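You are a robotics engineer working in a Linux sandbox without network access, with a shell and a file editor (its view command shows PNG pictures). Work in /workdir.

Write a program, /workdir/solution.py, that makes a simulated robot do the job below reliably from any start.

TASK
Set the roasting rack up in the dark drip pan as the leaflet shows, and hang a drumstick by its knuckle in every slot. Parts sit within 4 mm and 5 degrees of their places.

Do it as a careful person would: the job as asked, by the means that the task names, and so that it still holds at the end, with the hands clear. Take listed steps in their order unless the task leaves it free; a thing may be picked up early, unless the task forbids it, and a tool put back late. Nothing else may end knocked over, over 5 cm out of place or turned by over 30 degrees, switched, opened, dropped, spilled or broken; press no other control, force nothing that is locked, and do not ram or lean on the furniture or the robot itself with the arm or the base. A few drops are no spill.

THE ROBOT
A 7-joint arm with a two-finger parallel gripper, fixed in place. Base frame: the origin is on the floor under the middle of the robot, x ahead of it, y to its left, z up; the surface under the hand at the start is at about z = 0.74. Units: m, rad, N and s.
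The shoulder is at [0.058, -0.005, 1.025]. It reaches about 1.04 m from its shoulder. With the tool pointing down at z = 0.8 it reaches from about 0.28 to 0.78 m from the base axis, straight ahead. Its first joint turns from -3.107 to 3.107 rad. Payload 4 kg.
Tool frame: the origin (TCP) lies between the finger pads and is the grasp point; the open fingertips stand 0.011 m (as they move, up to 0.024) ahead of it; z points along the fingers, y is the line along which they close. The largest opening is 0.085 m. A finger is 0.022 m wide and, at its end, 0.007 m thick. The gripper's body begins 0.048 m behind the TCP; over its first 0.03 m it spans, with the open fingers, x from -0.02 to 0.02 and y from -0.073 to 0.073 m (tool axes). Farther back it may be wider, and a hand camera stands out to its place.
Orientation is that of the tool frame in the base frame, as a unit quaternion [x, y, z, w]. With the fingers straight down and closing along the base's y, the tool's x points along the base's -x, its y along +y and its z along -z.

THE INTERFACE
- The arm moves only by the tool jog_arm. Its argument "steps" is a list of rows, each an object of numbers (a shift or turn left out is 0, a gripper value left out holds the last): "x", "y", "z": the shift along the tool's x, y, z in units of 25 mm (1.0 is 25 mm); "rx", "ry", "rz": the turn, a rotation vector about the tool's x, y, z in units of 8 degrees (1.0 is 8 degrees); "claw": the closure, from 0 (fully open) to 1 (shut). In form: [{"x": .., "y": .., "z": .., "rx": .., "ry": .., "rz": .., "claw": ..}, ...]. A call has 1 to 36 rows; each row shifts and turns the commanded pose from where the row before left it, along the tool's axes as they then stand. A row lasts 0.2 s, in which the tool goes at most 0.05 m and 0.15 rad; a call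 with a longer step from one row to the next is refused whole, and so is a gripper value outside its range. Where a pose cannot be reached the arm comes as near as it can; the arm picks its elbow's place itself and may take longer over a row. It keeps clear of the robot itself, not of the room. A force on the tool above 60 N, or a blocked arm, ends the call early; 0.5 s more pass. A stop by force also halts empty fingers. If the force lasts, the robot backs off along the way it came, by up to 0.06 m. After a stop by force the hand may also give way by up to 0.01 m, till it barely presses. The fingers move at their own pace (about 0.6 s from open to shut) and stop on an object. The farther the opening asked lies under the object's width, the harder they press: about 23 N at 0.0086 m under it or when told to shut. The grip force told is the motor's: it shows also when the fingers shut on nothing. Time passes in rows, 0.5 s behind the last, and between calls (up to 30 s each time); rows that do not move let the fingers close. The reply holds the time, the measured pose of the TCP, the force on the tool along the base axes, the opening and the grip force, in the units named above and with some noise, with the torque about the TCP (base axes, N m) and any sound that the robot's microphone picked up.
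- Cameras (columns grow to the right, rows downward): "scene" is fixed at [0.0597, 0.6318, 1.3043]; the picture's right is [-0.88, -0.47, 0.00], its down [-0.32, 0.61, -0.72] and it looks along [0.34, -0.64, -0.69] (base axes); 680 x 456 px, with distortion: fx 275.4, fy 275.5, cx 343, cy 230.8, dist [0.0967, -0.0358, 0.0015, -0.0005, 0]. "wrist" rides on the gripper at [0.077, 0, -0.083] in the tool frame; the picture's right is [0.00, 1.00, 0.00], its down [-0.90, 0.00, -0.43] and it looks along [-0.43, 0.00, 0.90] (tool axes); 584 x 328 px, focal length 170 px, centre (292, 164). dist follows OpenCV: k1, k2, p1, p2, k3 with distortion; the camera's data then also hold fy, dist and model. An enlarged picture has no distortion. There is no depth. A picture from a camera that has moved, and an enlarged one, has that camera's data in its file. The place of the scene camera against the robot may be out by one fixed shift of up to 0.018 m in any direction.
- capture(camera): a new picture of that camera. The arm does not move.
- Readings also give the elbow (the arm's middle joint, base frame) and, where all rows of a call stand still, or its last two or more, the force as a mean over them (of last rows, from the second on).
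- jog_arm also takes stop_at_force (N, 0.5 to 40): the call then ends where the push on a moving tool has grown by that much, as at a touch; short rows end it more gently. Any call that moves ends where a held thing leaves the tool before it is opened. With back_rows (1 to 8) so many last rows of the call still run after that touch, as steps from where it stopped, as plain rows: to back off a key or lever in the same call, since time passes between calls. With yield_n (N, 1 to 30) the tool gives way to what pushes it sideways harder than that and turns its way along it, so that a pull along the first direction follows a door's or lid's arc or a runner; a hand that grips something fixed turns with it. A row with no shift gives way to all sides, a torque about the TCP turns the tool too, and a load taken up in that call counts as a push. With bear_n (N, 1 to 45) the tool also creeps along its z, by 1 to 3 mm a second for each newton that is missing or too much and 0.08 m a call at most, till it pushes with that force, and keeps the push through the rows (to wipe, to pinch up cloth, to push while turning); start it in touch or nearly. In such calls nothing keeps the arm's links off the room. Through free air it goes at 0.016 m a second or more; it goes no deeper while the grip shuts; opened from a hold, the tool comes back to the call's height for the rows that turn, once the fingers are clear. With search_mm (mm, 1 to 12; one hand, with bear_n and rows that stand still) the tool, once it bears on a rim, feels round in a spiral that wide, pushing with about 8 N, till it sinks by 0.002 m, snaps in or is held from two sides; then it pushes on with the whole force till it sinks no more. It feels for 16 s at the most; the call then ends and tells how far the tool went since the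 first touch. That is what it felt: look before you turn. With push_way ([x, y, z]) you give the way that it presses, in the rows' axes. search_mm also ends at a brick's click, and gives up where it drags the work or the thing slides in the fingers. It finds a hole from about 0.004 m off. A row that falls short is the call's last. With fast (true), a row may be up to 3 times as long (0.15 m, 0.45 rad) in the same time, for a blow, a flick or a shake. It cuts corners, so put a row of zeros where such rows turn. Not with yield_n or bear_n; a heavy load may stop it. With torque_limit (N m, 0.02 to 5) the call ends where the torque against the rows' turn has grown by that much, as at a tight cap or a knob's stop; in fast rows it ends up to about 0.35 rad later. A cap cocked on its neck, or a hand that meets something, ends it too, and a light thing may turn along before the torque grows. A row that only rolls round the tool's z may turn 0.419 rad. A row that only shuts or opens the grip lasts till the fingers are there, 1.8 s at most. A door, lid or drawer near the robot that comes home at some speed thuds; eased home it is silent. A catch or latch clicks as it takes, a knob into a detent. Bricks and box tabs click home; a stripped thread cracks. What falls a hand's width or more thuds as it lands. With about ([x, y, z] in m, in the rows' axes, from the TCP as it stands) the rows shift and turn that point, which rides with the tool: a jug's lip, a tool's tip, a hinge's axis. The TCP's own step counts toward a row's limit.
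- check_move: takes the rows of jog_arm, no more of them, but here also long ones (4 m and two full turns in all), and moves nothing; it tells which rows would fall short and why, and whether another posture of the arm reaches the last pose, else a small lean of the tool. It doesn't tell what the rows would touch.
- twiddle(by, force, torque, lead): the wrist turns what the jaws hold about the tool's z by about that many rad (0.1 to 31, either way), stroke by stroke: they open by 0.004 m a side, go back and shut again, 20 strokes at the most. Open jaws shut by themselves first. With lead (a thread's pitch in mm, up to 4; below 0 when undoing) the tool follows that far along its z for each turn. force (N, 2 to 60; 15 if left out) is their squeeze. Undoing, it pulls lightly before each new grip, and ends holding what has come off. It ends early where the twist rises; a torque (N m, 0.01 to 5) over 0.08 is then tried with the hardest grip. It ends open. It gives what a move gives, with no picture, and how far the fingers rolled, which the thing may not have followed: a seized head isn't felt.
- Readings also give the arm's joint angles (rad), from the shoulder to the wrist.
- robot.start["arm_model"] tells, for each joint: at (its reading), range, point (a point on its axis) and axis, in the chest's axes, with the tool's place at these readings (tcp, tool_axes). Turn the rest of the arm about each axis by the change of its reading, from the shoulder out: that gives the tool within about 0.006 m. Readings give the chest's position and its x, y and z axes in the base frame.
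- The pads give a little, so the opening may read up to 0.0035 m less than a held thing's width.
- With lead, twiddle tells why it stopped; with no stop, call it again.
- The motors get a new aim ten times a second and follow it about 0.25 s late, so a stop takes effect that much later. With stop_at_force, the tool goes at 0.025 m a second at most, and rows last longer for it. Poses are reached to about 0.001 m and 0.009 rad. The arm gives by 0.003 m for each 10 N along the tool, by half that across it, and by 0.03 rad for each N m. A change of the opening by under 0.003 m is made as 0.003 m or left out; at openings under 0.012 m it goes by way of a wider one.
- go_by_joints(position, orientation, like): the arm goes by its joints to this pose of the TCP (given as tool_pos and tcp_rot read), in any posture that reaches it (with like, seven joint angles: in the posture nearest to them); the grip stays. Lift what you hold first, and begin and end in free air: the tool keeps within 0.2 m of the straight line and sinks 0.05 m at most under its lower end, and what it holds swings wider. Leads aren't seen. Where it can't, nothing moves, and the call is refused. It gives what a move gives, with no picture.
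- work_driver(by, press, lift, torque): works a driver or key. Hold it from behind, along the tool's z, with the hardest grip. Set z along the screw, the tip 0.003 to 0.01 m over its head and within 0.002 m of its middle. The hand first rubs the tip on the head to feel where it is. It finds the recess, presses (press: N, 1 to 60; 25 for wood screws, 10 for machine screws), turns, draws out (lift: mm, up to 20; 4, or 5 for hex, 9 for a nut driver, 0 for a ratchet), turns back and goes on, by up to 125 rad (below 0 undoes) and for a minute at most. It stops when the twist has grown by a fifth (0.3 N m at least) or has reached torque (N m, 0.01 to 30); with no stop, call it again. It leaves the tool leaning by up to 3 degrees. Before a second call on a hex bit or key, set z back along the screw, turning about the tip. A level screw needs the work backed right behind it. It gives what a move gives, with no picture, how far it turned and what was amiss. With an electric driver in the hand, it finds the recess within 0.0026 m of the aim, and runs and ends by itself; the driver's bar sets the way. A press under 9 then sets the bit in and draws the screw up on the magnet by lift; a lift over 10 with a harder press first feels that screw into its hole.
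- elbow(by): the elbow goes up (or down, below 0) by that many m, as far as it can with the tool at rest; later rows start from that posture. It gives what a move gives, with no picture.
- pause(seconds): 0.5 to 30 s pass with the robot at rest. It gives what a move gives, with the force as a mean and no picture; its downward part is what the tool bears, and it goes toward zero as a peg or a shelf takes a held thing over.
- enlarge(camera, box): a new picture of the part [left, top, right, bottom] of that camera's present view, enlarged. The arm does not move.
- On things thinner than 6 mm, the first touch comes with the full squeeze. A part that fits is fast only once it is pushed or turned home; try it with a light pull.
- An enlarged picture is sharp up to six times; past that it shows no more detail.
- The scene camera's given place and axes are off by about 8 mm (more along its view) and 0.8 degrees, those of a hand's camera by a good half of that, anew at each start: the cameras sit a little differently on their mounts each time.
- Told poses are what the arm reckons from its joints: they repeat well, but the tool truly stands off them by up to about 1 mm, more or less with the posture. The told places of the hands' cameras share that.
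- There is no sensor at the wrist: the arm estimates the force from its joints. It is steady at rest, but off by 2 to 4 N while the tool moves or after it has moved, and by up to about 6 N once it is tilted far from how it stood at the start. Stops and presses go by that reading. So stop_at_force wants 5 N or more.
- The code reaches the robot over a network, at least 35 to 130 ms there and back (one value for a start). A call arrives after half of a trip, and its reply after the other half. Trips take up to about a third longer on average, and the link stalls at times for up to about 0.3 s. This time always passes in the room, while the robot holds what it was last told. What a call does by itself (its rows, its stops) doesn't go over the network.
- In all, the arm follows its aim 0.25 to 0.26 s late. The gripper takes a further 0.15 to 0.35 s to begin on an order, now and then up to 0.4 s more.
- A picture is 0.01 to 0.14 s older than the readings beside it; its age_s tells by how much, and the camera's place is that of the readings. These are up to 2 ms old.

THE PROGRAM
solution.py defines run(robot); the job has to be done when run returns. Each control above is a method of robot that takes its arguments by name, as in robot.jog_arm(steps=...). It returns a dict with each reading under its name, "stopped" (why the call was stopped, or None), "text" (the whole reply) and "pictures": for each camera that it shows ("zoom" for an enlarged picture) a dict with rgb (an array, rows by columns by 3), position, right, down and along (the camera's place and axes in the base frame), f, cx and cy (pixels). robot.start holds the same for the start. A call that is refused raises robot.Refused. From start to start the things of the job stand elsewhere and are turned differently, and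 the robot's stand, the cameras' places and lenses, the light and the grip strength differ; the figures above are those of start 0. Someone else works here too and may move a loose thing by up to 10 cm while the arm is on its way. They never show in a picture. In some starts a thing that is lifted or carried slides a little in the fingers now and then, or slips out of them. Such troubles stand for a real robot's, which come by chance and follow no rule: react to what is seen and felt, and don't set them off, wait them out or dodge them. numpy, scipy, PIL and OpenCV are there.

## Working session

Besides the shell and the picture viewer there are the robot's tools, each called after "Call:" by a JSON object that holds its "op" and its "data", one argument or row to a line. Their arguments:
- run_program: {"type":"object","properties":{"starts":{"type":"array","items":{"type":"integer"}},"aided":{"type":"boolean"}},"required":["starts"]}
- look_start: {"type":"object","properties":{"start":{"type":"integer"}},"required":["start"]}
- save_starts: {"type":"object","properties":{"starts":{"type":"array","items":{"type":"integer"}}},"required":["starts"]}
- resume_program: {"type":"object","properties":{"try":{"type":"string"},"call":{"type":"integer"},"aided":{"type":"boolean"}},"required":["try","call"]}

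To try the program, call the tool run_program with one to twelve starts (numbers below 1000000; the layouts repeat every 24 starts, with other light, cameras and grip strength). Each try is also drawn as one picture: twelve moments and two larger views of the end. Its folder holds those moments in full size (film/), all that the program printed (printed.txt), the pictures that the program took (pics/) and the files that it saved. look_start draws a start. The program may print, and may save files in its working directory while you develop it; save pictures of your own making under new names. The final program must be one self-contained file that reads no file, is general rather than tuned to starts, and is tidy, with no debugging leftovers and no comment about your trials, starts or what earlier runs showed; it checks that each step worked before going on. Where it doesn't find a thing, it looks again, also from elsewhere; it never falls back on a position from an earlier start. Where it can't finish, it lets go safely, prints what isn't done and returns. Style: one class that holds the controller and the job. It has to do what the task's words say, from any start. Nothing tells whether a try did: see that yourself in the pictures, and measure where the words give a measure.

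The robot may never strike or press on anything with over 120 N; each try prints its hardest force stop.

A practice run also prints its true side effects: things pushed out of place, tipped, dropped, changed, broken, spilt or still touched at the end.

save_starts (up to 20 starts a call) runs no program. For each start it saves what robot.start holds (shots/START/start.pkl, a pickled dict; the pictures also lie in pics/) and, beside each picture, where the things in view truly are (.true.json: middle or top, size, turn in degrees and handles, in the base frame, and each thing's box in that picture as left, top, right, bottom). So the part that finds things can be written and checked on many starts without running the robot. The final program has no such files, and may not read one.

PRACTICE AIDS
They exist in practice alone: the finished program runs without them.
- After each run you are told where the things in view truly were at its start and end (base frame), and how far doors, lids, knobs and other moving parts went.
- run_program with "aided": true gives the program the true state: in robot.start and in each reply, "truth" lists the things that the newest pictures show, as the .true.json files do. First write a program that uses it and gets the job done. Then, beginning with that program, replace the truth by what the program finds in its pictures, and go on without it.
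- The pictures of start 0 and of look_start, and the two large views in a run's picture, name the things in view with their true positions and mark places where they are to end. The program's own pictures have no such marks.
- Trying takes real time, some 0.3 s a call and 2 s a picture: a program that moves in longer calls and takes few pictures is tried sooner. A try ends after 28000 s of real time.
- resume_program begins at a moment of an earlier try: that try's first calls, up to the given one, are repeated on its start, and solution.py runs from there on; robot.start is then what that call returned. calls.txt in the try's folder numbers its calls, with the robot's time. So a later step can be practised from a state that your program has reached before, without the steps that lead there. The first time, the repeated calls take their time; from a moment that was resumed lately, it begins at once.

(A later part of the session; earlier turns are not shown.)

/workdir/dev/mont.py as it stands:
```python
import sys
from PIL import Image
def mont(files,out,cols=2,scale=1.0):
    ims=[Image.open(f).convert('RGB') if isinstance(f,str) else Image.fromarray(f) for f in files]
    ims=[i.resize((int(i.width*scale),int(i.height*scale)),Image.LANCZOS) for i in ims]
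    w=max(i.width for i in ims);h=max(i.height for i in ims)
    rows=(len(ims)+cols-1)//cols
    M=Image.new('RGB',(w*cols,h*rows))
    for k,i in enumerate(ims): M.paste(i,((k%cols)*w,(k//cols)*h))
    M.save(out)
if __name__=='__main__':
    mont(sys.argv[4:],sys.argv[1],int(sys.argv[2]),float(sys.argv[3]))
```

```bash
cd /workdir; ls; ls dev runs; cat dev/core.py
```

```text
dev
m1.png
m2.png
m3.png
pics
runs
shots
solution.py
start0
dev:
base.py
core.py
ex1.py
exh.py
kin.py
mont.py
p1.py
plan_test.py
proto.py
show.py

runs:
002_start0
003_start9
004_start9
005_start9
006_start9
007_start9
008_start9
009_start9
010_start9
011_start2
import itertools

import cv2
import numpy as np
from scipy.spatial.transform import Rotation

X, Y, UP = np.eye(3)


def unit(v):
    v = np.asarray(v, float)
    return v / np.linalg.norm(v, axis=-1, keepdims=True)


def shift(x=0.0, y=0.0, z=0.0):
    T = np.eye(4)
    T[:3, 3] = x, y, z
    return T


def turn(axis, degrees):
    T = np.eye(4)
    T[:3, :3] = Rotation.from_rotvec(unit(axis) * np.radians(degrees)).as_matrix()
    return T


def pose(origin, z, x):
    """The pose at origin with this z axis, and its x axis as near to x as may be."""
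    z = unit(z)
    x = unit(x - z * (x @ z))
    T = shift(*origin)
    T[:3, :3] = np.column_stack([x, np.cross(z, x), z])
    return T


def moved(T, by):
    return shift(*by) @ T


def carry(T, points):
    return np.asarray(points, float) @ T[:3, :3].T + T[:3, 3]


inv = np.linalg.inv


def gap(A, B):
    """Distance and angle (degrees) between two poses."""
    angle = Rotation.from_matrix(A[:3, :3].T @ B[:3, :3]).magnitude()
    return np.linalg.norm(A[:3, 3] - B[:3, 3]), np.degrees(angle)


def between(A, B, part):
    T = shift(*(A[:3, 3] + part * (B[:3, 3] - A[:3, 3])))
    spin = Rotation.from_matrix(A[:3, :3].T @ B[:3, :3]).as_rotvec()
    T[:3, :3] = A[:3, :3] @ Rotation.from_rotvec(part * spin).as_matrix()
    return T


def hand_parts(width):
    """Convex pieces of the hand in tool axes, each as (outline in y-z, x from, x to)."""
    h = width / 2
    tip = np.sqrt(0.05715 ** 2 - (h - 0.0049) ** 2) - 0.033
    knee = (0.059 + 0.16 * h + 0.006, -0.078 - 0.55 * max(h - 0.017, 0))
    side = [([(h, tip), (h + 0.007, tip), (h + 0.007, tip - 0.04), (h, tip - 0.04)], 0.011),
            ([(h, tip - 0.006), (h + 0.0135, tip - 0.006), (h + 0.0135, tip - 0.04), (h, tip - 0.04)], 0.009),
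            ([(h, tip - 0.04), (h + 0.0135, tip - 0.04), (h + 0.031, tip - 0.048), (h + 0.002, tip - 0.052)], 0.015),
            ([(h + 0.02, tip - 0.048), (h + 0.031, tip - 0.048), (knee[0] + 0.002, knee[1]), (0.04, -0.09)], 0.015),
            ([(h + 0.002, tip - 0.044), (h + 0.014, tip - 0.044), (0.019, -0.085), (0.007, -0.085)], 0.0195)]
    parts = [(np.array(o) * (s, 1), -w, w) for o, w in side for s in (1, -1)]
    for x0, x1, y, z0, z1 in ((-0.02, 0.02, 0.043, -0.1, -0.07), (-0.02, 0.02, 0.02, -0.07, -0.05),
                              (-0.039, 0.039, 0.018, -0.25, -0.1), (-0.018, 0.018, 0.039, -0.25, -0.1),
                              (-0.03, 0.03, 0.03, -0.25, -0.1), (-0.047, 0.047, 0.047, -0.36, -0.25),
                              (-0.057, -0.03, 0.015, -0.125, -0.087), (0.065, 0.102, 0.015, -0.121, -0.087),
                              (0.039, 0.085, 0.047, -0.178, -0.14)):
        parts.append((np.array([(y, z1), (-y, z1), (-y, z0), (y, z0)]), x0, x1))
    return parts


def hand_points(width):
    points = []
    for outline, x0, x1 in hand_parts(width):
        step = 0.006 if outline[:, 1].max() > -0.06 else 0.014
        ring = np.vstack([np.linspace(a, b, int(np.linalg.norm(b - a) / step) + 2)[:-1]
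                          for a, b in zip(outline, np.roll(outline, -1, 0))])
        for x in np.linspace(x0, x1, int((x1 - x0) / step) + 2):
            points.append(np.c_[np.full(len(ring), x), ring])
    return np.vstack(points)


# A drumstick: distance from the knuckle's top, half width (x), half thickness (y).
DRUM = np.array([(0, 4, 3), (1, 9, 7), (4, 12.2, 9.4), (8.5, 13.4, 10.2), (13, 11.5, 9), (17, 7.2, 6.8), (23, 6.4, 6.2),
                 (34, 7.6, 7.2), (42, 10, 9.2), (51, 13.5, 12.2), (59, 17, 15), (68, 20, 17.8), (85, 23.2, 20.5),
                 (101, 22.5, 20), (114, 18.5, 16.5), (120, 13, 11.5), (123, 5, 4.5)]) / 1000


class Space:
    """Boxes and drumsticks that the hand must keep clear of."""

    def __init__(self):
        self.boxes, self.drums = [], []

    def box(self, T, low, high):
        low, high = np.array(low), np.array(high)
        self.boxes.append((inv(T @ shift(*(low + high) / 2)), (high - low) / 2))

    def drum(self, T):
        self.drums.append(inv(T))

    def clearance(self, points):
        least = 1.0
        for T, half in self.boxes:
            q = np.abs(carry(T, points)) - half
            least = min(least, (np.linalg.norm(np.maximum(q, 0), axis=1) + np.minimum(q.max(1), 0)).min())
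        for T in self.drums:
            q = carry(T, points)
            out = np.hypot(q[:, 0], q[:, 1]) - np.interp(-q[:, 2], DRUM[:, 0], DRUM[:, 1])
            end = np.maximum(q[:, 2], -q[:, 2] - DRUM[-1, 0])
            least = min(least, np.where(end > 0, np.hypot(np.maximum(out, 0), end), out).min())
        return least


class Arm:
    SWIVELS = np.radians(np.arange(-90, 91, 7.5))

    def __init__(self, start):
        model = start["arm_model"]
        points = np.array(model["point"]) + start["chest position"]
        self.shoulder = np.r_[points[0, :2], points[1, 2]]
        self.lengths = [np.linalg.norm(points[3] - points[1]), np.linalg.norm(points[5] - points[3]),
                        np.linalg.norm(np.array(model["tcp"]) - model["point"][5])]
        self.limits = np.array(model["range"])

    def postures(self, T):
        """Joint angles that reach T, one set for each swivel of the elbow, and their margins to the limits."""
        upper, fore, hand = self.lengths
        wrist = T[:3, 3] - hand * T[:3, 2] - self.shoulder
        spare = upper + fore - np.linalg.norm(wrist)
        n, d = unit(wrist), upper + fore - max(spare, 1e-4)
        a = (upper ** 2 - fore ** 2 + d * d) / (2 * d)
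        top = unit(UP - n * n[2])
        elbow = a * n + np.sqrt(max(upper ** 2 - a * a, 0)) * (np.outer(np.cos(self.SWIVELS), top)
                                                               + np.outer(np.sin(self.SWIVELS), np.cross(n, top)))
        first, second = unit(elbow), unit(n * d - elbow)
        q1, q2 = np.arctan2(first[:, 1], first[:, 0]), np.arccos(first[:, 2])
        R = Rotation.from_euler("ZY", np.c_[q1, q2])
        local = R.inv().apply(second)
        q3, q4 = -np.arctan2(local[:, 1], local[:, 0]), np.arccos(np.clip(local[:, 2], -1, 1))
        M = (R * Rotation.from_euler("ZY", np.c_[-q3, q4])).inv().as_matrix() @ T[:3, :3] * (-1, -1, 1)
        q = np.c_[q1, q2, q3, q4, -np.arctan2(M[:, 1, 2], M[:, 0, 2]), np.arccos(np.clip(M[:, 2, 2], -1, 1)),
                  -np.arctan2(M[:, 2, 1], -M[:, 2, 0])]
        margin = np.minimum(q - self.limits[:, 0], self.limits[:, 1] - q).min(1)
        return q, np.minimum(np.minimum(margin, q[:, 5]), 12 * (spare - 0.004))

    def posture(self, poses):
        """The joint angles at the first pose that suit all of them best, and their margin."""
        sets = [self.postures(T) for T in poses]
        margin = np.min([m for _, m in sets], 0)
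        for (a, _), (b, _) in zip(sets, sets[1:]):
            margin = np.where(np.abs(a - b).max(1) > np.pi, -1, margin)
        best = np.argmax(np.minimum(margin, 0.35) - 0.12 * self.SWIVELS ** 2)
        return sets[0][0][best], margin[best]
```

```bash
cd /workdir; cat dev/p1.py
```

```text
import pickle
CAMT=pose((0.077,0,-0.083),(-0.43,0,0.90),Y)
def grasp(pitch,dd=0.056,roll=0):
    return turn(UP,roll)@shift(0,0,-dd)@turn(X,pitch)@pose((0,0.012,0),-Y,UP)
def truepose(t):
    c=np.array(t['centre'],float); T=shift(*c)@turn(UP,t['yaw'])@turn(X,t['tilt']); n=t['name']
    if 'drumstick' in n and 'leaf' not in n: return T@shift(0,0,0.0615)
    T=shift(*c)@turn(UP,t['yaw'])
    if 'pan' in n: return T@shift(0,0,-0.015)
    if 'leg' in n: return T@shift(0,0,0.0555)
    if 'plate' in n: return T@shift(0,0,-0.0095)
    if 'stand' in n: return T@shift(0,0,0.015)
    return T
class Lost(Exception): pass
class Job:
    def __init__(s,robot):
        s.r=robot; s.arm=Arm(robot.start) if 'arm_model' in robot.start else None; s.pics={}; s.held=None; s.prev=None; s.take(robot.start); s.cmd=s.T; s.hung=[]
    def take(s,rep):
        s.rep=rep
        if 'tool_pos' in rep:
            s.T=shift(*rep['tool_pos']); s.T[:3,:3]=Rotation.from_quat(rep['tcp_rot']).as_matrix(); s.q=np.array(rep['joint angles']); s.w=rep['gripper_width']; s.t=rep['clock']
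        if rep.get('truth'):
            s.truth=rep['truth']
            if s.prev:
                for t in s.truth:
                    same=[o for o in s.prev if o['name']==t['name']]
                    if same and len(same)>=len(s.things(t['name'])) and not s.held and min(np.linalg.norm(np.subtract(o['centre'],t['centre'])) for o in same)>0.004 and t['centre'][2]<0.8: print('  MOVED?',t['name'],t['centre'],t['yaw'],t['tilt'])
            s.prev=s.truth
        return rep
    def things(s,name): return [t for t in s.truth if t['name']==name]
    def nearest(s,name,p): return min(s.things(name),key=lambda t:np.linalg.norm(t['centre']-p))
    def show(s,tag,T):
        r=s.rep; d,a=gap(s.T,T); h=''
        if s.held and s.things(s.held):
            t=s.nearest(s.held,s.T[:3,3]); h='held %s y%d t%d'%(np.round(1000*carry(inv(s.T),t['centre'])).astype(int),t['yaw'],t['tilt'])
        print('%-6s t=%.0f e %.1f %.1f'%(tag,s.t,d*1000,a),'w',s.w,'q',np.round(s.q,1),h,(r['stopped'] or '')[:60], r.get('sound',''))
    def rows(s,way,step=0.03):
        A=s.cmd; out=[]
        for B in way:
            d,a=gap(A,B); n=max(1,int(np.ceil(max(d/step,a/6.5)))); P=A
            for i in range(1,n+1):
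                Q=between(A,B,i/n); D=inv(P)@Q; P=Q
                out.append(dict(zip(('x','y','z','rx','ry','rz'),np.r_[D[:3,3]/0.025,Rotation.from_matrix(D[:3,:3]).as_rotvec(degrees=True)/8].tolist())))
            A=B
        return out
    def go(s,*way,step=0.03,tag='go',**kw):
        rows=s.rows(way,step)
        for i in range(0,len(rows),36):
            s.take(s.r.jog_arm(steps=rows[i:i+36],**kw))
            if s.rep['stopped']: break
        s.cmd=s.T if s.rep['stopped'] or gap(s.T,way[-1])[0]>0.004 else way[-1]
        s.show(tag,way[-1])
        if 'left the tool' in (s.rep['stopped'] or ''): print(s.rep['text']); raise Lost()
        return s.rep['stopped']
    def grip(s,w):
        s.take(s.r.jog_arm(steps=[dict(claw=float(np.clip(1-w/0.0855,0,1)))])); s.show('grip',s.cmd)
    def fly(s,T,*then):
        q,m=s.arm.posture([T,*then])
        if m<0.1: print('LOW MARGIN',m)
        s.take(s.r.go_by_joints(position=T[:3,3].tolist(),orientation=Rotation.from_matrix(T[:3,:3]).as_quat().tolist(),like=q.tolist()))
        s.cmd=T; s.show('fly',T)
    def travel(s,T,*then):
        if s.cmd[2,3]<0.97: s.go(moved(s.cmd,UP*(0.97-s.cmd[2,3])),tag='up')
        if T[2,3]>0.969: return s.fly(T,*then)
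        V=moved(T,UP*(0.97-T[2,3])); out=unit((V[:3,3]-s.arm.shoulder)*(1,1,0))
        for k in range(12):
            if s.arm.posture([V,T,*then])[1]>0.12: break
            V=moved(V,-0.01*out)
        s.fly(V,T,*then); s.go(T)
    def cap(s,name,pts=None):
        if pts is None: r=s.r.capture(camera='wrist'); z=r['pictures']['wrist']
        else:
            d=carry(inv(s.T@CAMT),pts); uv=d[:,:2]/d[:,2:]*169.7+(292,164); lo=np.maximum(uv.min(0)-14,0); hi=np.minimum(uv.max(0)+14,(584,328))
            r=s.r.enlarge(camera='wrist',box=np.r_[lo,hi].tolist()); z=r['pictures']['zoom']
        s.take(r); z.update(T=s.T,truth=r.get('truth'),w=s.w); s.pics[name]=z; return z
    def eye(s,target,dist,yaw,lean,lean_to=None):
        # camera looks at target, which appears 15 deg above the centre
        B=s.P[:3,:3]; F=shift(*target)@np.block([[B,np.zeros((3,1))],[np.array([[0,0,0,1.]])]])@turn(UP,yaw)@turn(X,lean)@shift(0,0,dist)@turn(X,180-15)
        return F@inv(CAMT)
    def space(s,skip=None):
        P=s.P; S=Space(); S.box(P,(-1,-1,-.1),(1,1,0)); S.box(P,(-.085,-.1425,0),(.085,.1425,.02))
        S.box(P,(-.055,-.135,.126),(.055,.135,.129)); S.box(P,(-.006,-.035,.126),(.006,.035,.151))
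        for k in(1,-1):
            S.box(P@shift(0,k*.122,0),(-.049,-.0035,.101),(.049,.0035,.137))
            for t in(1,-1): S.box(P@shift(t*.041,k*.122,0),(-.003,-.003,0),(.003,.003,.11))
        for (k,v) in s.hung: S.drum(P@shift(k*.036,v,.144))
        for D in s.lying:
            if D is not skip: S.drum(D)
        return S
    def box(s,T,lo,hi): return carry(T,list(itertools.product(*zip(lo,hi))))
    def survey(s,name):
        s.grip(0.0855) if s.w<0.08 else None
        s.travel(s.eye(s.P[:3,3],0.42,0,8)); s.cap(name)
        s.P=truepose(s.things('dark drip pan')[0])
    def frames(s):
        for k,side in enumerate((1,-1)):
            fs=[truepose(t) for t in s.things('steel leg frame') if carry(inv(s.P),t['centre'])[0]>0.1]
            F=max(fs,key=lambda F:F[:3,3]@s.P[:3,1]); G=shift(0.003,0,-0.011)@turn(Y,-32)@pose((0,0,0),-UP,-X)
            s.grip(0.04); g=F@G; pre=g@shift(0,0,-0.07)
            s.travel(pre,g,moved(g,0.045*UP)); s.cap('fpre%d'%k); s.cap('fprez%d'%k,s.box(F,(-.06,-.06,-.125),(.06,.06,.01)))
            F=truepose(s.nearest('steel leg frame',F[:3,3]-0.055*UP)); g=F@G
            s.go(g,stop_at_force=12); s.grip(0); s.held='steel leg frame'
            s.go(moved(g,0.04*UP),step=0.01)
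            inhand=lambda: s.box(s.T@inv(G),(-.05,-.01,-.125),(-.028,.01,.012))
            s.cap('fupz%d'%k,inhand())
            e=s.P@shift(0,side*.122,.126)@G
            s.go(moved(g,0.06*UP-0.05*s.P[:3,0]),moved(e,0.06*UP)); s.cap('fhi%d'%k); s.cap('fhiz%d'%k,inhand())
            s.P=truepose(s.things('dark drip pan')[0]); e=s.P@shift(0,side*.122,.126)@G
            s.go(moved(e,0.034*UP)); s.cap('flo%d'%k); s.cap('floz%d'%k,inhand())
            s.go(moved(e,-0.006*UP),step=0.005,stop_at_force=8); s.grip(0.04); s.held=None
            s.go(s.cmd@shift(0,0,-0.07)); s.cap('fdone%d'%k)
            s.survey('ovf%d'%k)
    def plate(s):
        t=s.things('slotted steel plate')[0]; L=truepose(t); opts=[]
        G=shift(0,0,0.028)@turn(X,14)@pose((0,0,0),-UP,Y)
        for a,b in itertools.product((0,180),(0,180)):
            g=L@turn(UP,a)@G; e=s.P@shift(0,0,.129)@turn(UP,b)@G
            opts.append((min(s.arm.posture([moved(g,.1*UP),g,e])[1],0.5)-gap(g,e)[1]/400,a,b))
        _,a,b=max(opts); L=L@turn(UP,a); g=L@G; E=s.P@shift(0,0,.129)@turn(UP,b); e=E@G
        s.grip(0.04); s.travel(moved(g,0.13*UP),g,e); s.cap('ppre'); s.cap('pprez',s.box(L,(-.06,-.14,0),(.06,.14,0)))
        t=s.things('slotted steel plate')[0]; L=truepose(t)@turn(UP,a); g=L@G; print(t)
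        s.go(moved(g,0.04*UP)); s.go(g,stop_at_force=10); s.grip(0); s.held='slotted steel plate'; s.cap('pin')
        side=moved(e,0.05*UP-0.2*s.P[:3,0])
        s.go(moved(g,0.07*UP)); s.go(side); s.cap('pside')
        s.go(moved(e,0.05*UP),moved(e,0.018*UP)); s.cap('pab')
        s.go(moved(e,-0.006*UP),step=0.005,stop_at_force=8); s.grip(0.04); s.held=None; s.go(moved(s.cmd,0.08*UP)); s.cap('pdone')
    def drum(s,side,v,n):
        s.survey('ovd%d'%n)
        s.lying=[truepose(t) for t in s.things('chicken drumstick') if t['centre'][2]<0.8]
        mine=[D for D in s.lying if carry(inv(s.P),D[:3,3])[0]*side>0]
        if not mine: print('NONE LEFT'); return
        D=max(mine,key=lambda D:D[:3,3]@s.P[:3,1]); S=s.space(D); H=hand_points(0.05); opts=[]
        for pitch,roll in itertools.product((0,4,8),(-16,-8,0,8,16)):
            g=D@grasp(pitch,roll=roll); up=moved(g,0.07*UP+0.01*side*s.P[:3,0]); m=s.arm.posture([up,g])[1]
            c0=S.clearance(carry(g,H)); c=min(S.clearance(carry(T,H[H[:,2]<-0.03])) for T in (g,between(g,up,0.5),up))
            opts.append((min(c,0.012)*1000+min(c0,0)*3000+min(m,0.25)*60+pitch*0.3-abs(roll)*0.1,pitch,roll,c0,c,m))
        print('pick',np.round(max(opts),3)); _,pitch,roll=max(opts)[:3]
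        g=D@grasp(pitch,roll=roll); up=moved(g,0.07*UP+0.01*side*s.P[:3,0])
        s.grip(0.05); s.travel(up,g); s.cap('dpre%d'%n)
        D2=truepose(s.nearest('chicken drumstick',carry(D,(0,0,-.06)))); g=D2@grasp(pitch,roll=roll)
        if s.go(g,step=0.02,stop_at_force=10): raise Lost()
        s.grip(0); s.held='chicken drumstick'; G=grasp(pitch); H=hand_points(0.038); opts=[]
        for beta,psi,gam in itertools.product((0,8,15,22),(0,10,20,30,40),(-10,0,10)):
            T=s.P@shift(side*.036,v,.129)@turn(UP,-side*90)@turn(UP,-side*psi)@turn(X,beta)@turn(Y,gam)@shift(0,0,.016)@G
            m=s.arm.posture([T,moved(T,side*0.045*s.P[:3,0])])[1]
            if m<0.05: continue
            c=S.clearance(carry(T,H))
            opts.append((min(c,0.005)*1000+min(m,0.3)*20-beta*0.15-abs(gam)*0.1-abs(psi)*0.01,beta,psi,gam,c*1000,m,T))
        o=max(opts,key=lambda o:o[0]); print('place',np.round(o[:-1],2)); e=o[-1]; u=side*s.P[:3,0]
        pre=moved(e,0.045*u+0.005*UP); st=moved(e,0.1*u+0.035*UP)
        s.go(moved(g,0.1*UP+0.01*u)); s.cap('dup%d'%n)
        print(s.r.check_move(steps=s.rows([st,pre,e]))['text'])
        s.go(st,pre); s.cap('dab%d'%n); s.cap('dabz%d'%n,s.box(s.T@inv(G),(-.03,-.015,-.04),(.03,.015,.005)))
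        s.go(moved(e,0.005*UP),step=0.01,stop_at_force=7,tag='slot'); s.go(moved(s.cmd,-0.0045*UP)); s.grip(s.w+0.007); s.held=None
        s.go(s.cmd@shift(0,0,-0.05)); s.cap('dout%d'%n); s.hung.append((side,v))
        t=s.nearest('chicken drumstick',e[:3,3]); print('HUNG',side,v,o[1:4],np.round(1000*carry(inv(s.P),t['centre'])),t['yaw'],t['tilt'])
        s.go(moved(s.cmd,0.03*u+0.03*UP))
def run(robot):
    s=Job(robot)
    try:
        s.P=truepose(s.things('dark drip pan')[0]); s.survey('ov0')
        pts=s.box(s.P,(-.085,-.1425,0),(.085,.1425,.03))
        for k,(yaw,lean,dist) in enumerate(((0,0,0.36),(75,-12,0.33),(75,25,0.33),(-75,25,0.33),(-75,-12,0.33))):
            s.travel(s.eye(s.P[:3,3],dist,yaw,lean)); s.cap('cal%d'%k,pts)
        s.survey('ov1'); s.frames(); s.plate()
        n=0
        for side in(-1,1):
            for v in(.084,.028,-.028,-.084):
                try: s.drum(side,v,n)
                except Lost: s.held=None; print('LOST',n); s.cap('lost%d'%n)
                n+=1
        s.survey('ovend'); s.travel(s.eye(s.P[:3,3]+0.13*UP,0.25,90,0)); s.cap('endz',s.box(s.P,(-.06,-.135,.13),(.06,.135,.145)))
        for t in s.things('chicken drumstick'): print('END',np.round(1000*carry(inv(s.P),t['centre'])),t['yaw'],t['tilt'])
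    except Lost: print('LOST part'); s.held=None; s.survey('lost')
    finally: pickle.dump(s.pics,open('ex.pkl','wb'))
```

```bash
cd /workdir; ls runs/011_start2; grep -v "^$" runs/011_start2/printed.txt | cut -c1-200 | sed -n 45,150p
```

```text
calls.txt
ex.pkl
film
film.png
pics
printed.txt
solution.py
go     t=103 e 0.5 0.3 w 0.04 q [ 1.1  0.8 -0.   1.6 -0.3  0.6  1.1]   
grip   t=104 e 0.5 0.3 w 0.0122 q [ 1.1  0.8 -0.   1.6 -0.3  0.6  1.1]   
go     t=106 e 0.6 0.3 w 0.0122 q [ 1.1  0.7  0.   1.5 -0.3  0.8  1.1] held [-3  0 17] y25 t0  
go     t=108 e 0.7 0.2 w 0.0122 q [ 1.1  0.4  0.5  1.7 -0.3  0.8  0.2] held [-4  0 18] y-47 t0  
go     t=111 e 0.8 0.2 w 0.0122 q [ 0.6  0.5  0.4  1.6 -0.4  0.8  0.8] held [-4  0 18] y-47 t0  
go     t=113 e 5.7 0.2 w 0.0122 q [ 0.6  0.5  0.4  1.7 -0.5  0.8  0.8] held [-4  0 17] y-47 t0 stopped in row 5: the force on the tool changed by as much a 
grip   t=114 e 1.1 0.1 w 0.0397 q [ 0.6  0.5  0.4  1.7 -0.5  0.8  0.8] held [-3 -1 19] y-47 t0  
go     t=116 e 0.7 0.1 w 0.0397 q [ 0.6  0.4  0.5  1.5 -0.4  1.   0.7]   
grip   t=117 e 0.7 0.1 w 0.0851 q [ 0.6  0.4  0.5  1.5 -0.4  1.   0.7]   
fly    t=119 e 0.7 0.3 w 0.0851 q [ 0.2  0.1  0.   1.7 -0.2  1.   0.6]   
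pick [2.70e+01 0.00e+00 0.00e+00 8.00e-03 1.30e-02 8.84e-01]
grip   t=121 e 0.4 0.4 w 0.0499 q [ 0.2  0.1  0.   1.7 -0.2  1.   0.6]   
fly    t=128 e 0.2 0.2 w 0.0499 q [ 0.7  0.8  0.   0.9 -0.1  1.5 -1.5]   
go     t=129 e 0.7 0.4 w 0.0499 q [ 0.7  0.9  0.   1.1 -0.1  1.2 -1.5]   
go     t=133 e 0.4 0.3 w 0.0499 q [ 0.7  1.   0.   1.2 -0.1  1.  -1.4]   
grip   t=134 e 0.6 0.3 w 0.0333 q [ 0.7  1.   0.   1.1 -0.1  1.  -1.4]   
place [10.    0.    0.   10.    8.38  0.38]
go     t=136 e 0.6 0.3 w 0.0333 q [ 0.7  0.9  0.   1.1 -0.1  1.2 -1.5] held [-5  0 13] y42 t96  
every row is in reach
go     t=140 e 0.4 0.2 w 0.0333 q [ 1.4  1.5  0.7  1.   0.7  1.5 -2.1] held [-5  0 13] y43 t9  
slot   t=143 e 0.6 0.2 w 0.0333 q [ 1.3  1.5  0.7  1.1  0.8  1.4 -2.1] held [-5  0 13] y43 t9  
go     t=143 e 0.2 0.2 w 0.0333 q [ 1.3  1.5  0.7  1.1  0.8  1.4 -2.1] held [-5  0 12] y43 t9  
grip   t=145 e 0.6 0.2 w 0.04 q [ 1.3  1.5  0.7  1.1  0.8  1.4 -2.1] held [-7 -1 12] y43 t5  
go     t=146 e 1.0 0.3 w 0.04 q [ 1.4  1.5  0.7  1.   0.7  1.5 -2.1]   
HUNG -1 0.084 (0, 0, 10) [-38.  84.  83.] 60.0 1
go     t=147 e 0.5 0.4 w 0.04 q [ 1.4  1.5  0.7  1.   0.7  1.5 -2. ]   
grip   t=148 e 0.5 0.3 w 0.0851 q [ 1.4  1.5  0.7  1.   0.7  1.5 -2. ]   
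up     t=150 e 1.2 0.4 w 0.0851 q [ 1.4  1.3  0.7  1.1  0.8  1.5 -1.9]   
  MOVED? dark drip pan [0.559, 0.194, 0.767] -47.0 0
fly    t=158 e 0.4 0.3 w 0.0851 q [ 0.2  0.1  0.   1.7 -0.2  1.   0.7]   
pick [2.82e+01 4.00e+00 0.00e+00 7.00e-03 1.30e-02 8.12e-01]
grip   t=159 e 0.3 0.0 w 0.0499 q [ 0.2  0.1  0.   1.7 -0.2  1.   0.7]   
fly    t=166 e 0.4 0.2 w 0.0499 q [ 0.7  0.6  0.   1.3 -0.2  1.3 -1.5]   
go     t=168 e 0.5 0.2 w 0.0499 q [ 0.6  0.7 -0.   1.5 -0.2  1.  -1.4]   
go     t=171 e 0.4 0.2 w 0.0499 q [ 0.6  0.8 -0.   1.5 -0.2  0.8 -1.4]   
grip   t=172 e 0.7 0.2 w 0.0333 q [ 0.6  0.8 -0.   1.5 -0.2  0.8 -1.4]   
place [10.95  0.    0.    0.    4.95  0.35]
go     t=174 e 0.7 0.2 w 0.0333 q [ 0.7  0.7  0.   1.4 -0.2  1.  -1.4] held [-4  1 14] y39 t96  
every row is in reach
go     t=179 e 0.3 0.2 w 0.0 q [ 1.5  1.4  0.7  1.3  0.7  1.3 -2.4] held [-66   0   4] y43 t75 stopped in row 18: the held thing left the tool; the command 
clock: 178.6
tool_pos: [0.516, 0.2808, 0.847]
tcp_rot: [0.67, -0.291, 0.626, 0.271]
wrist_force: [-1.0, -0.1, 3.5]
moment: [0.3, 0.18, 0.49]
gripper_width: 0.0
gripper_force: 17.6
joint angles: [1.47, 1.395, 0.674, 1.34, 0.696, 1.299, -2.374]
elbow: [0.1088, 0.4121, 1.095]
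joints allow a turn about the tool's z of: [1.745, -5.76]
chest position: [0.0001, 0.0001, 1.0247]
chest axes: [[1.0, 0.0, 0.0], [0.0, 1.0, 0.0], [0.0, 0.0, 1.0]]
stopped in row 18: the held thing left the tool; the commanded pose is now the measured one
LOST 1
grip   t=180 e 0.2 0.0 w 0.0851 q [ 1.5  1.4  0.7  1.3  0.7  1.3 -2.4]   
up     t=182 e 1.0 0.1 w 0.0851 q [ 1.5  1.2  0.7  1.4  0.8  1.3 -2.2]   
  MOVED? dark drip pan [0.558, 0.183, 0.767] -47.0 0
fly    t=191 e 0.3 0.1 w 0.0851 q [ 0.2  0.1  0.1  1.7 -0.2  1.   0.7]   
pick [1.8597e+01 0.0000e+00 0.0000e+00 1.0000e-03 4.0000e-03 7.9600e-01]
grip   t=192 e 0.3 0.1 w 0.0506 q [ 0.2  0.1  0.1  1.7 -0.2  1.   0.7]   
fly    t=200 e 0.2 0.3 w 0.0506 q [ 0.7  0.6  0.   1.3  0.2  1.2 -1.5]   
go     t=201 e 0.8 0.2 w 0.0506 q [ 0.7  0.7  0.   1.5  0.2  1.  -1.6]   
go     t=205 e 0.5 0.2 w 0.0506 q [ 0.7  0.8  0.   1.5  0.2  0.8 -1.6]   
grip   t=206 e 0.7 0.2 w 0.0326 q [ 0.7  0.8  0.   1.5  0.2  0.8 -1.6]   
place [11.    0.    0.    0.    9.52  0.36]
go     t=207 e 0.6 0.2 w 0.0323 q [ 0.7  0.7  0.   1.4  0.2  1.  -1.6] held [-6  0 15] y41 t101  
every row is in reach
go     t=211 e 0.6 0.2 w 0.0323 q [ 1.5  1.4  0.5  1.6  0.8  1.3 -2.6] held [-7  0 14] y42 t21  
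slot   t=214 e 0.3 0.1 w 0.0323 q [ 1.4  1.4  0.6  1.6  0.9  1.2 -2.6] held [-6  0 14] y42 t12  
go     t=214 e 2.2 0.2 w 0.0323 q [ 1.4  1.4  0.6  1.6  0.9  1.2 -2.6] held [-7  1 14] y42 t11  
grip   t=215 e 0.7 0.2 w 0.039 q [ 1.4  1.4  0.6  1.6  0.9  1.2 -2.6] held [-6  0 25] y40 t5  
go     t=216 e 0.7 0.2 w 0.039 q [ 1.5  1.4  0.5  1.5  0.8  1.3 -2.6]   
HUNG -1 -0.028 (0, 0, 0) [-27. -29.  82.] 40.0 0
go     t=217 e 1.0 0.1 w 0.039 q [ 1.5  1.3  0.5  1.5  0.8  1.4 -2.6]   
grip   t=219 e 0.5 0.2 w 0.0851 q [ 1.5  1.3  0.5  1.5  0.8  1.4 -2.6]   
up     t=220 e 0.8 0.2 w 0.0851 q [ 1.6  1.1  0.6  1.6  0.9  1.4 -2.4]   
fly    t=230 e 0.6 0.4 w 0.0851 q [ 0.2  0.1  0.1  1.7 -0.2  1.1  0.7]   
pick [2.94e+01 8.00e+00 0.00e+00 7.00e-03 1.50e-02 7.16e-01]
grip   t=231 e 0.6 0.3 w 0.0506 q [ 0.2  0.1  0.1  1.7 -0.2  1.1  0.7]   
fly    t=238 e 0.5 0.2 w 0.0506 q [ 0.6  0.5  0.   1.5 -0.3  1.2 -1.3]   
go     t=239 e 0.6 0.2 w 0.0506 q [ 0.6  0.6 -0.   1.7 -0.3  0.9 -1.2]   
go     t=243 e 0.5 0.2 w 0.0506 q [ 0.5  0.7 -0.   1.8 -0.3  0.7 -1.1]   
grip   t=244 e 0.5 0.2 w 0.0333 q [ 0.5  0.7 -0.   1.8 -0.3  0.7 -1.1]   
place [8.4  0.   0.   0.   2.4  0.39]
go     t=246 e 0.3 0.3 w 0.0326 q [ 0.6  0.6 -0.   1.7 -0.3  1.  -1.2] held [-5  0 13] y44 t96  
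every row is in reach
go     t=250 e 0.3 0.2 w 0.0326 q [ 1.6  1.3  0.7  1.8  0.7  1.1 -2.6] held [-5  0 14] y43 t0  
slot   t=253 e 0.5 0.3 w 0.0326 q [ 1.6  1.3  0.7  1.9  0.8  1.  -2.6] held [-5 -1 13] y43 t0  
go     t=253 e 0.3 0.2 w 0.0326 q [ 1.6  1.3  0.7  1.9  0.8  0.9 -2.6] held [-5 -1 13] y43 t0  
grip   t=254 e 0.2 0.3 w 0.0397 q [ 1.6  1.3  0.7  1.9  0.8  0.9 -2.6] held [-7  1 14] y43 t0  
go     t=256 e 0.7 0.4 w 0.0397 q [ 1.6  1.3  0.7  1.8  0.7  1.1 -2.6]   
HUNG -1 -0.084 (0, 0, 0) [-35. -85.  82.] 43.0 0
go     t=257 e 0.5 0.4 w 0.0397 q [ 1.7  1.2  0.7  1.8  0.7  1.2 -2.5]   
grip   t=258 e 0.4 0.1 w 0.0851 q [ 1.7  1.2  0.7  1.8  0.7  1.2 -2.5]   
up     t=260 e 0.8 0.5 w 0.0851 q [ 1.7  1.   0.7  1.8  0.7  1.2 -2.4]   
fly    t=269 e 0.5 0.1 w 0.0851 q [ 0.2  0.1  0.1  1.7 -0.2  1.   0.7]   
pick [ 1.8772e+01  0.0000e+00 -8.0000e+00  3.0000e-03  5.0000e-03  5.6400e-01]
grip   t=271 e 0.4 0.1 w 0.0499 q [ 0.2  0.1  0.1  1.7 -0.2  1.   0.7]   
fly    t=276 e 0.7 0.3 w 0.0499 q [ 0.2  1.  -0.1  0.4  0.   1.5  2.2]   
go     t=277 e 0.9 0.2 w 0.0499 q [ 0.2  1.1 -0.   0.8  0.   1.1  2.2]   
go     t=280 e 0.6 0.2 w 0.0499 q [ 0.2  1.1 -0.   0.9  0.   1.   2.2]   
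grip   t=282 e 0.7 0.2 w 0.0326 q [ 0.2  1.1 -0.   0.9  0.   1.   2.2]   
place [ 9.4   8.   40.    0.   10.66  0.37]
go     t=284 e 0.7 0.2 w 0.0326 q [ 0.2  1.  -0.   0.7  0.   1.2  2.2] held [-6  0 14] y-132 t96  
every row is in reach
go     t=288 e 1.5 0.3 w 0.0326 q [-0.4  1.5 -0.6  0.9 -0.8  1.4  2.2] held [-5  0 13] y-169 t8  
```

View /workdir/start0/pics/000_scene.png

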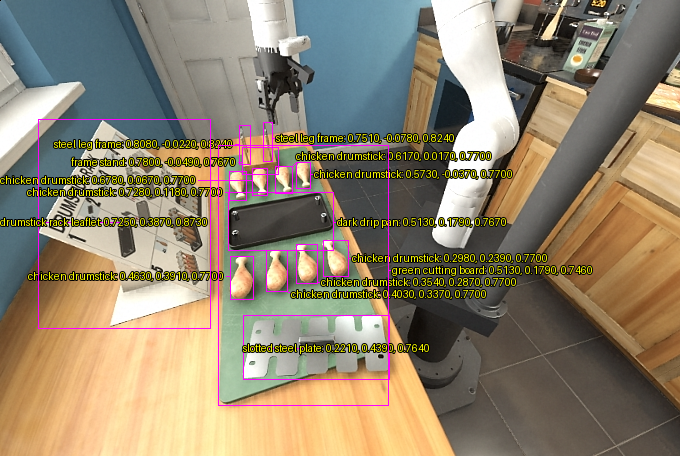

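View /workdir/start0/pics/000_wrist.png

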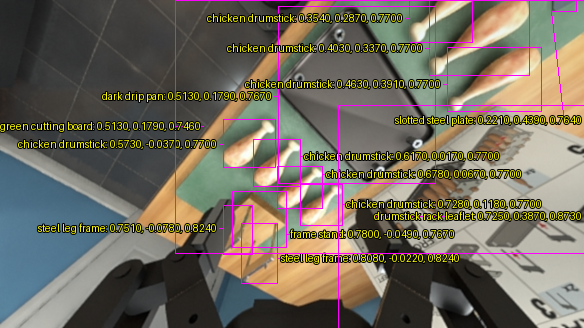

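```bash
cd /workdir; cat dev/show.py; cat dev/kin.py | head -60; python dev/show.py 011 2 1.5 ov0 cal0 cal1 cal2 fpre0 fprez0
```

```text
import pickle,sys,glob
sys.path.insert(0,'/workdir/dev')
from mont import mont
run=sorted(glob.glob('/workdir/runs/%s*/'%sys.argv[1]))[-1]
P=pickle.load(open(run+'ex.pkl','rb'))
mont([P[k]['rgb'] for k in sys.argv[4:]],'/workdir/m1.png',int(sys.argv[2]),float(sys.argv[3]))
import numpy as np, pickle
from scipy.spatial.transform import Rotation as Rot
def skew(a): return np.array([[0,-a[2],a[1]],[a[2],0,-a[0]],[-a[1],a[0],0]])
class Arm:
    def __init__(s,start):
        m=start['arm_model']; c=np.array(start['chest position']); A=np.array(start['chest axes']).T
        s.q0=np.array(m['at']); s.lim=np.array(m['range']); s.pt=c+np.array(m['point'])@A.T
        s.ax=np.array(m['axis'])@A.T; s.ax/=np.linalg.norm(s.ax,axis=1)[:,None]
        s.tcp=c+A@np.array(m['tcp']); s.Rt=A@np.array(m['tool_axes']).T
        s.K=[skew(a) for a in s.ax]; s.K2=[k@k for k in s.K]
    def fk(s,q):
        R=np.eye(3); t=np.zeros(3); P=[];A=[]
        for i in range(7):
            P.append(R@s.pt[i]+t); A.append(R@s.ax[i]); d=q[i]-s.q0[i]
            Ri=np.eye(3)+np.sin(d)*s.K[i]+(1-np.cos(d))*s.K2[i]
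            t=t+R@(s.pt[i]-Ri@s.pt[i]); R=R@Ri
        return R@s.tcp+t,R@s.Rt,np.array(P),np.array(A)
    def ik(s,p,R,q,it=60):
        q=np.array(q,float)
        for k in range(it):
            pp,RR,P,A=s.fk(q)
            e=np.r_[p-pp,0.3*Rot.from_matrix(R@RR.T).as_rotvec()]
            if np.abs(e).max()<1e-4: return q,0
            J=np.vstack([np.cross(A,pp-P).T,0.3*A.T])
            dq=J.T@np.linalg.solve(J@J.T+1e-4*np.eye(6),e)
            q=np.clip(q+dq*min(1,0.4/np.abs(dq).max()),s.lim[:,0],s.lim[:,1])
        return q,np.abs(e).max()
if __name__=='__main__':
    np.set_printoptions(precision=4,suppress=True)
    for i in range(12):
        st=pickle.load(open(f'shots/{i}/start.pkl','rb')); a=Arm(st)
        p,R,P,A=a.fk(np.zeros(7)); print(i,st['joint angles'],p)
    print(R,P,A)
    print(a.fk([0.129, 0.853, 0.007, 1.944, -2.381, 1.03, 2.897])[0],[0.6900,0.2636,0.9195])
```

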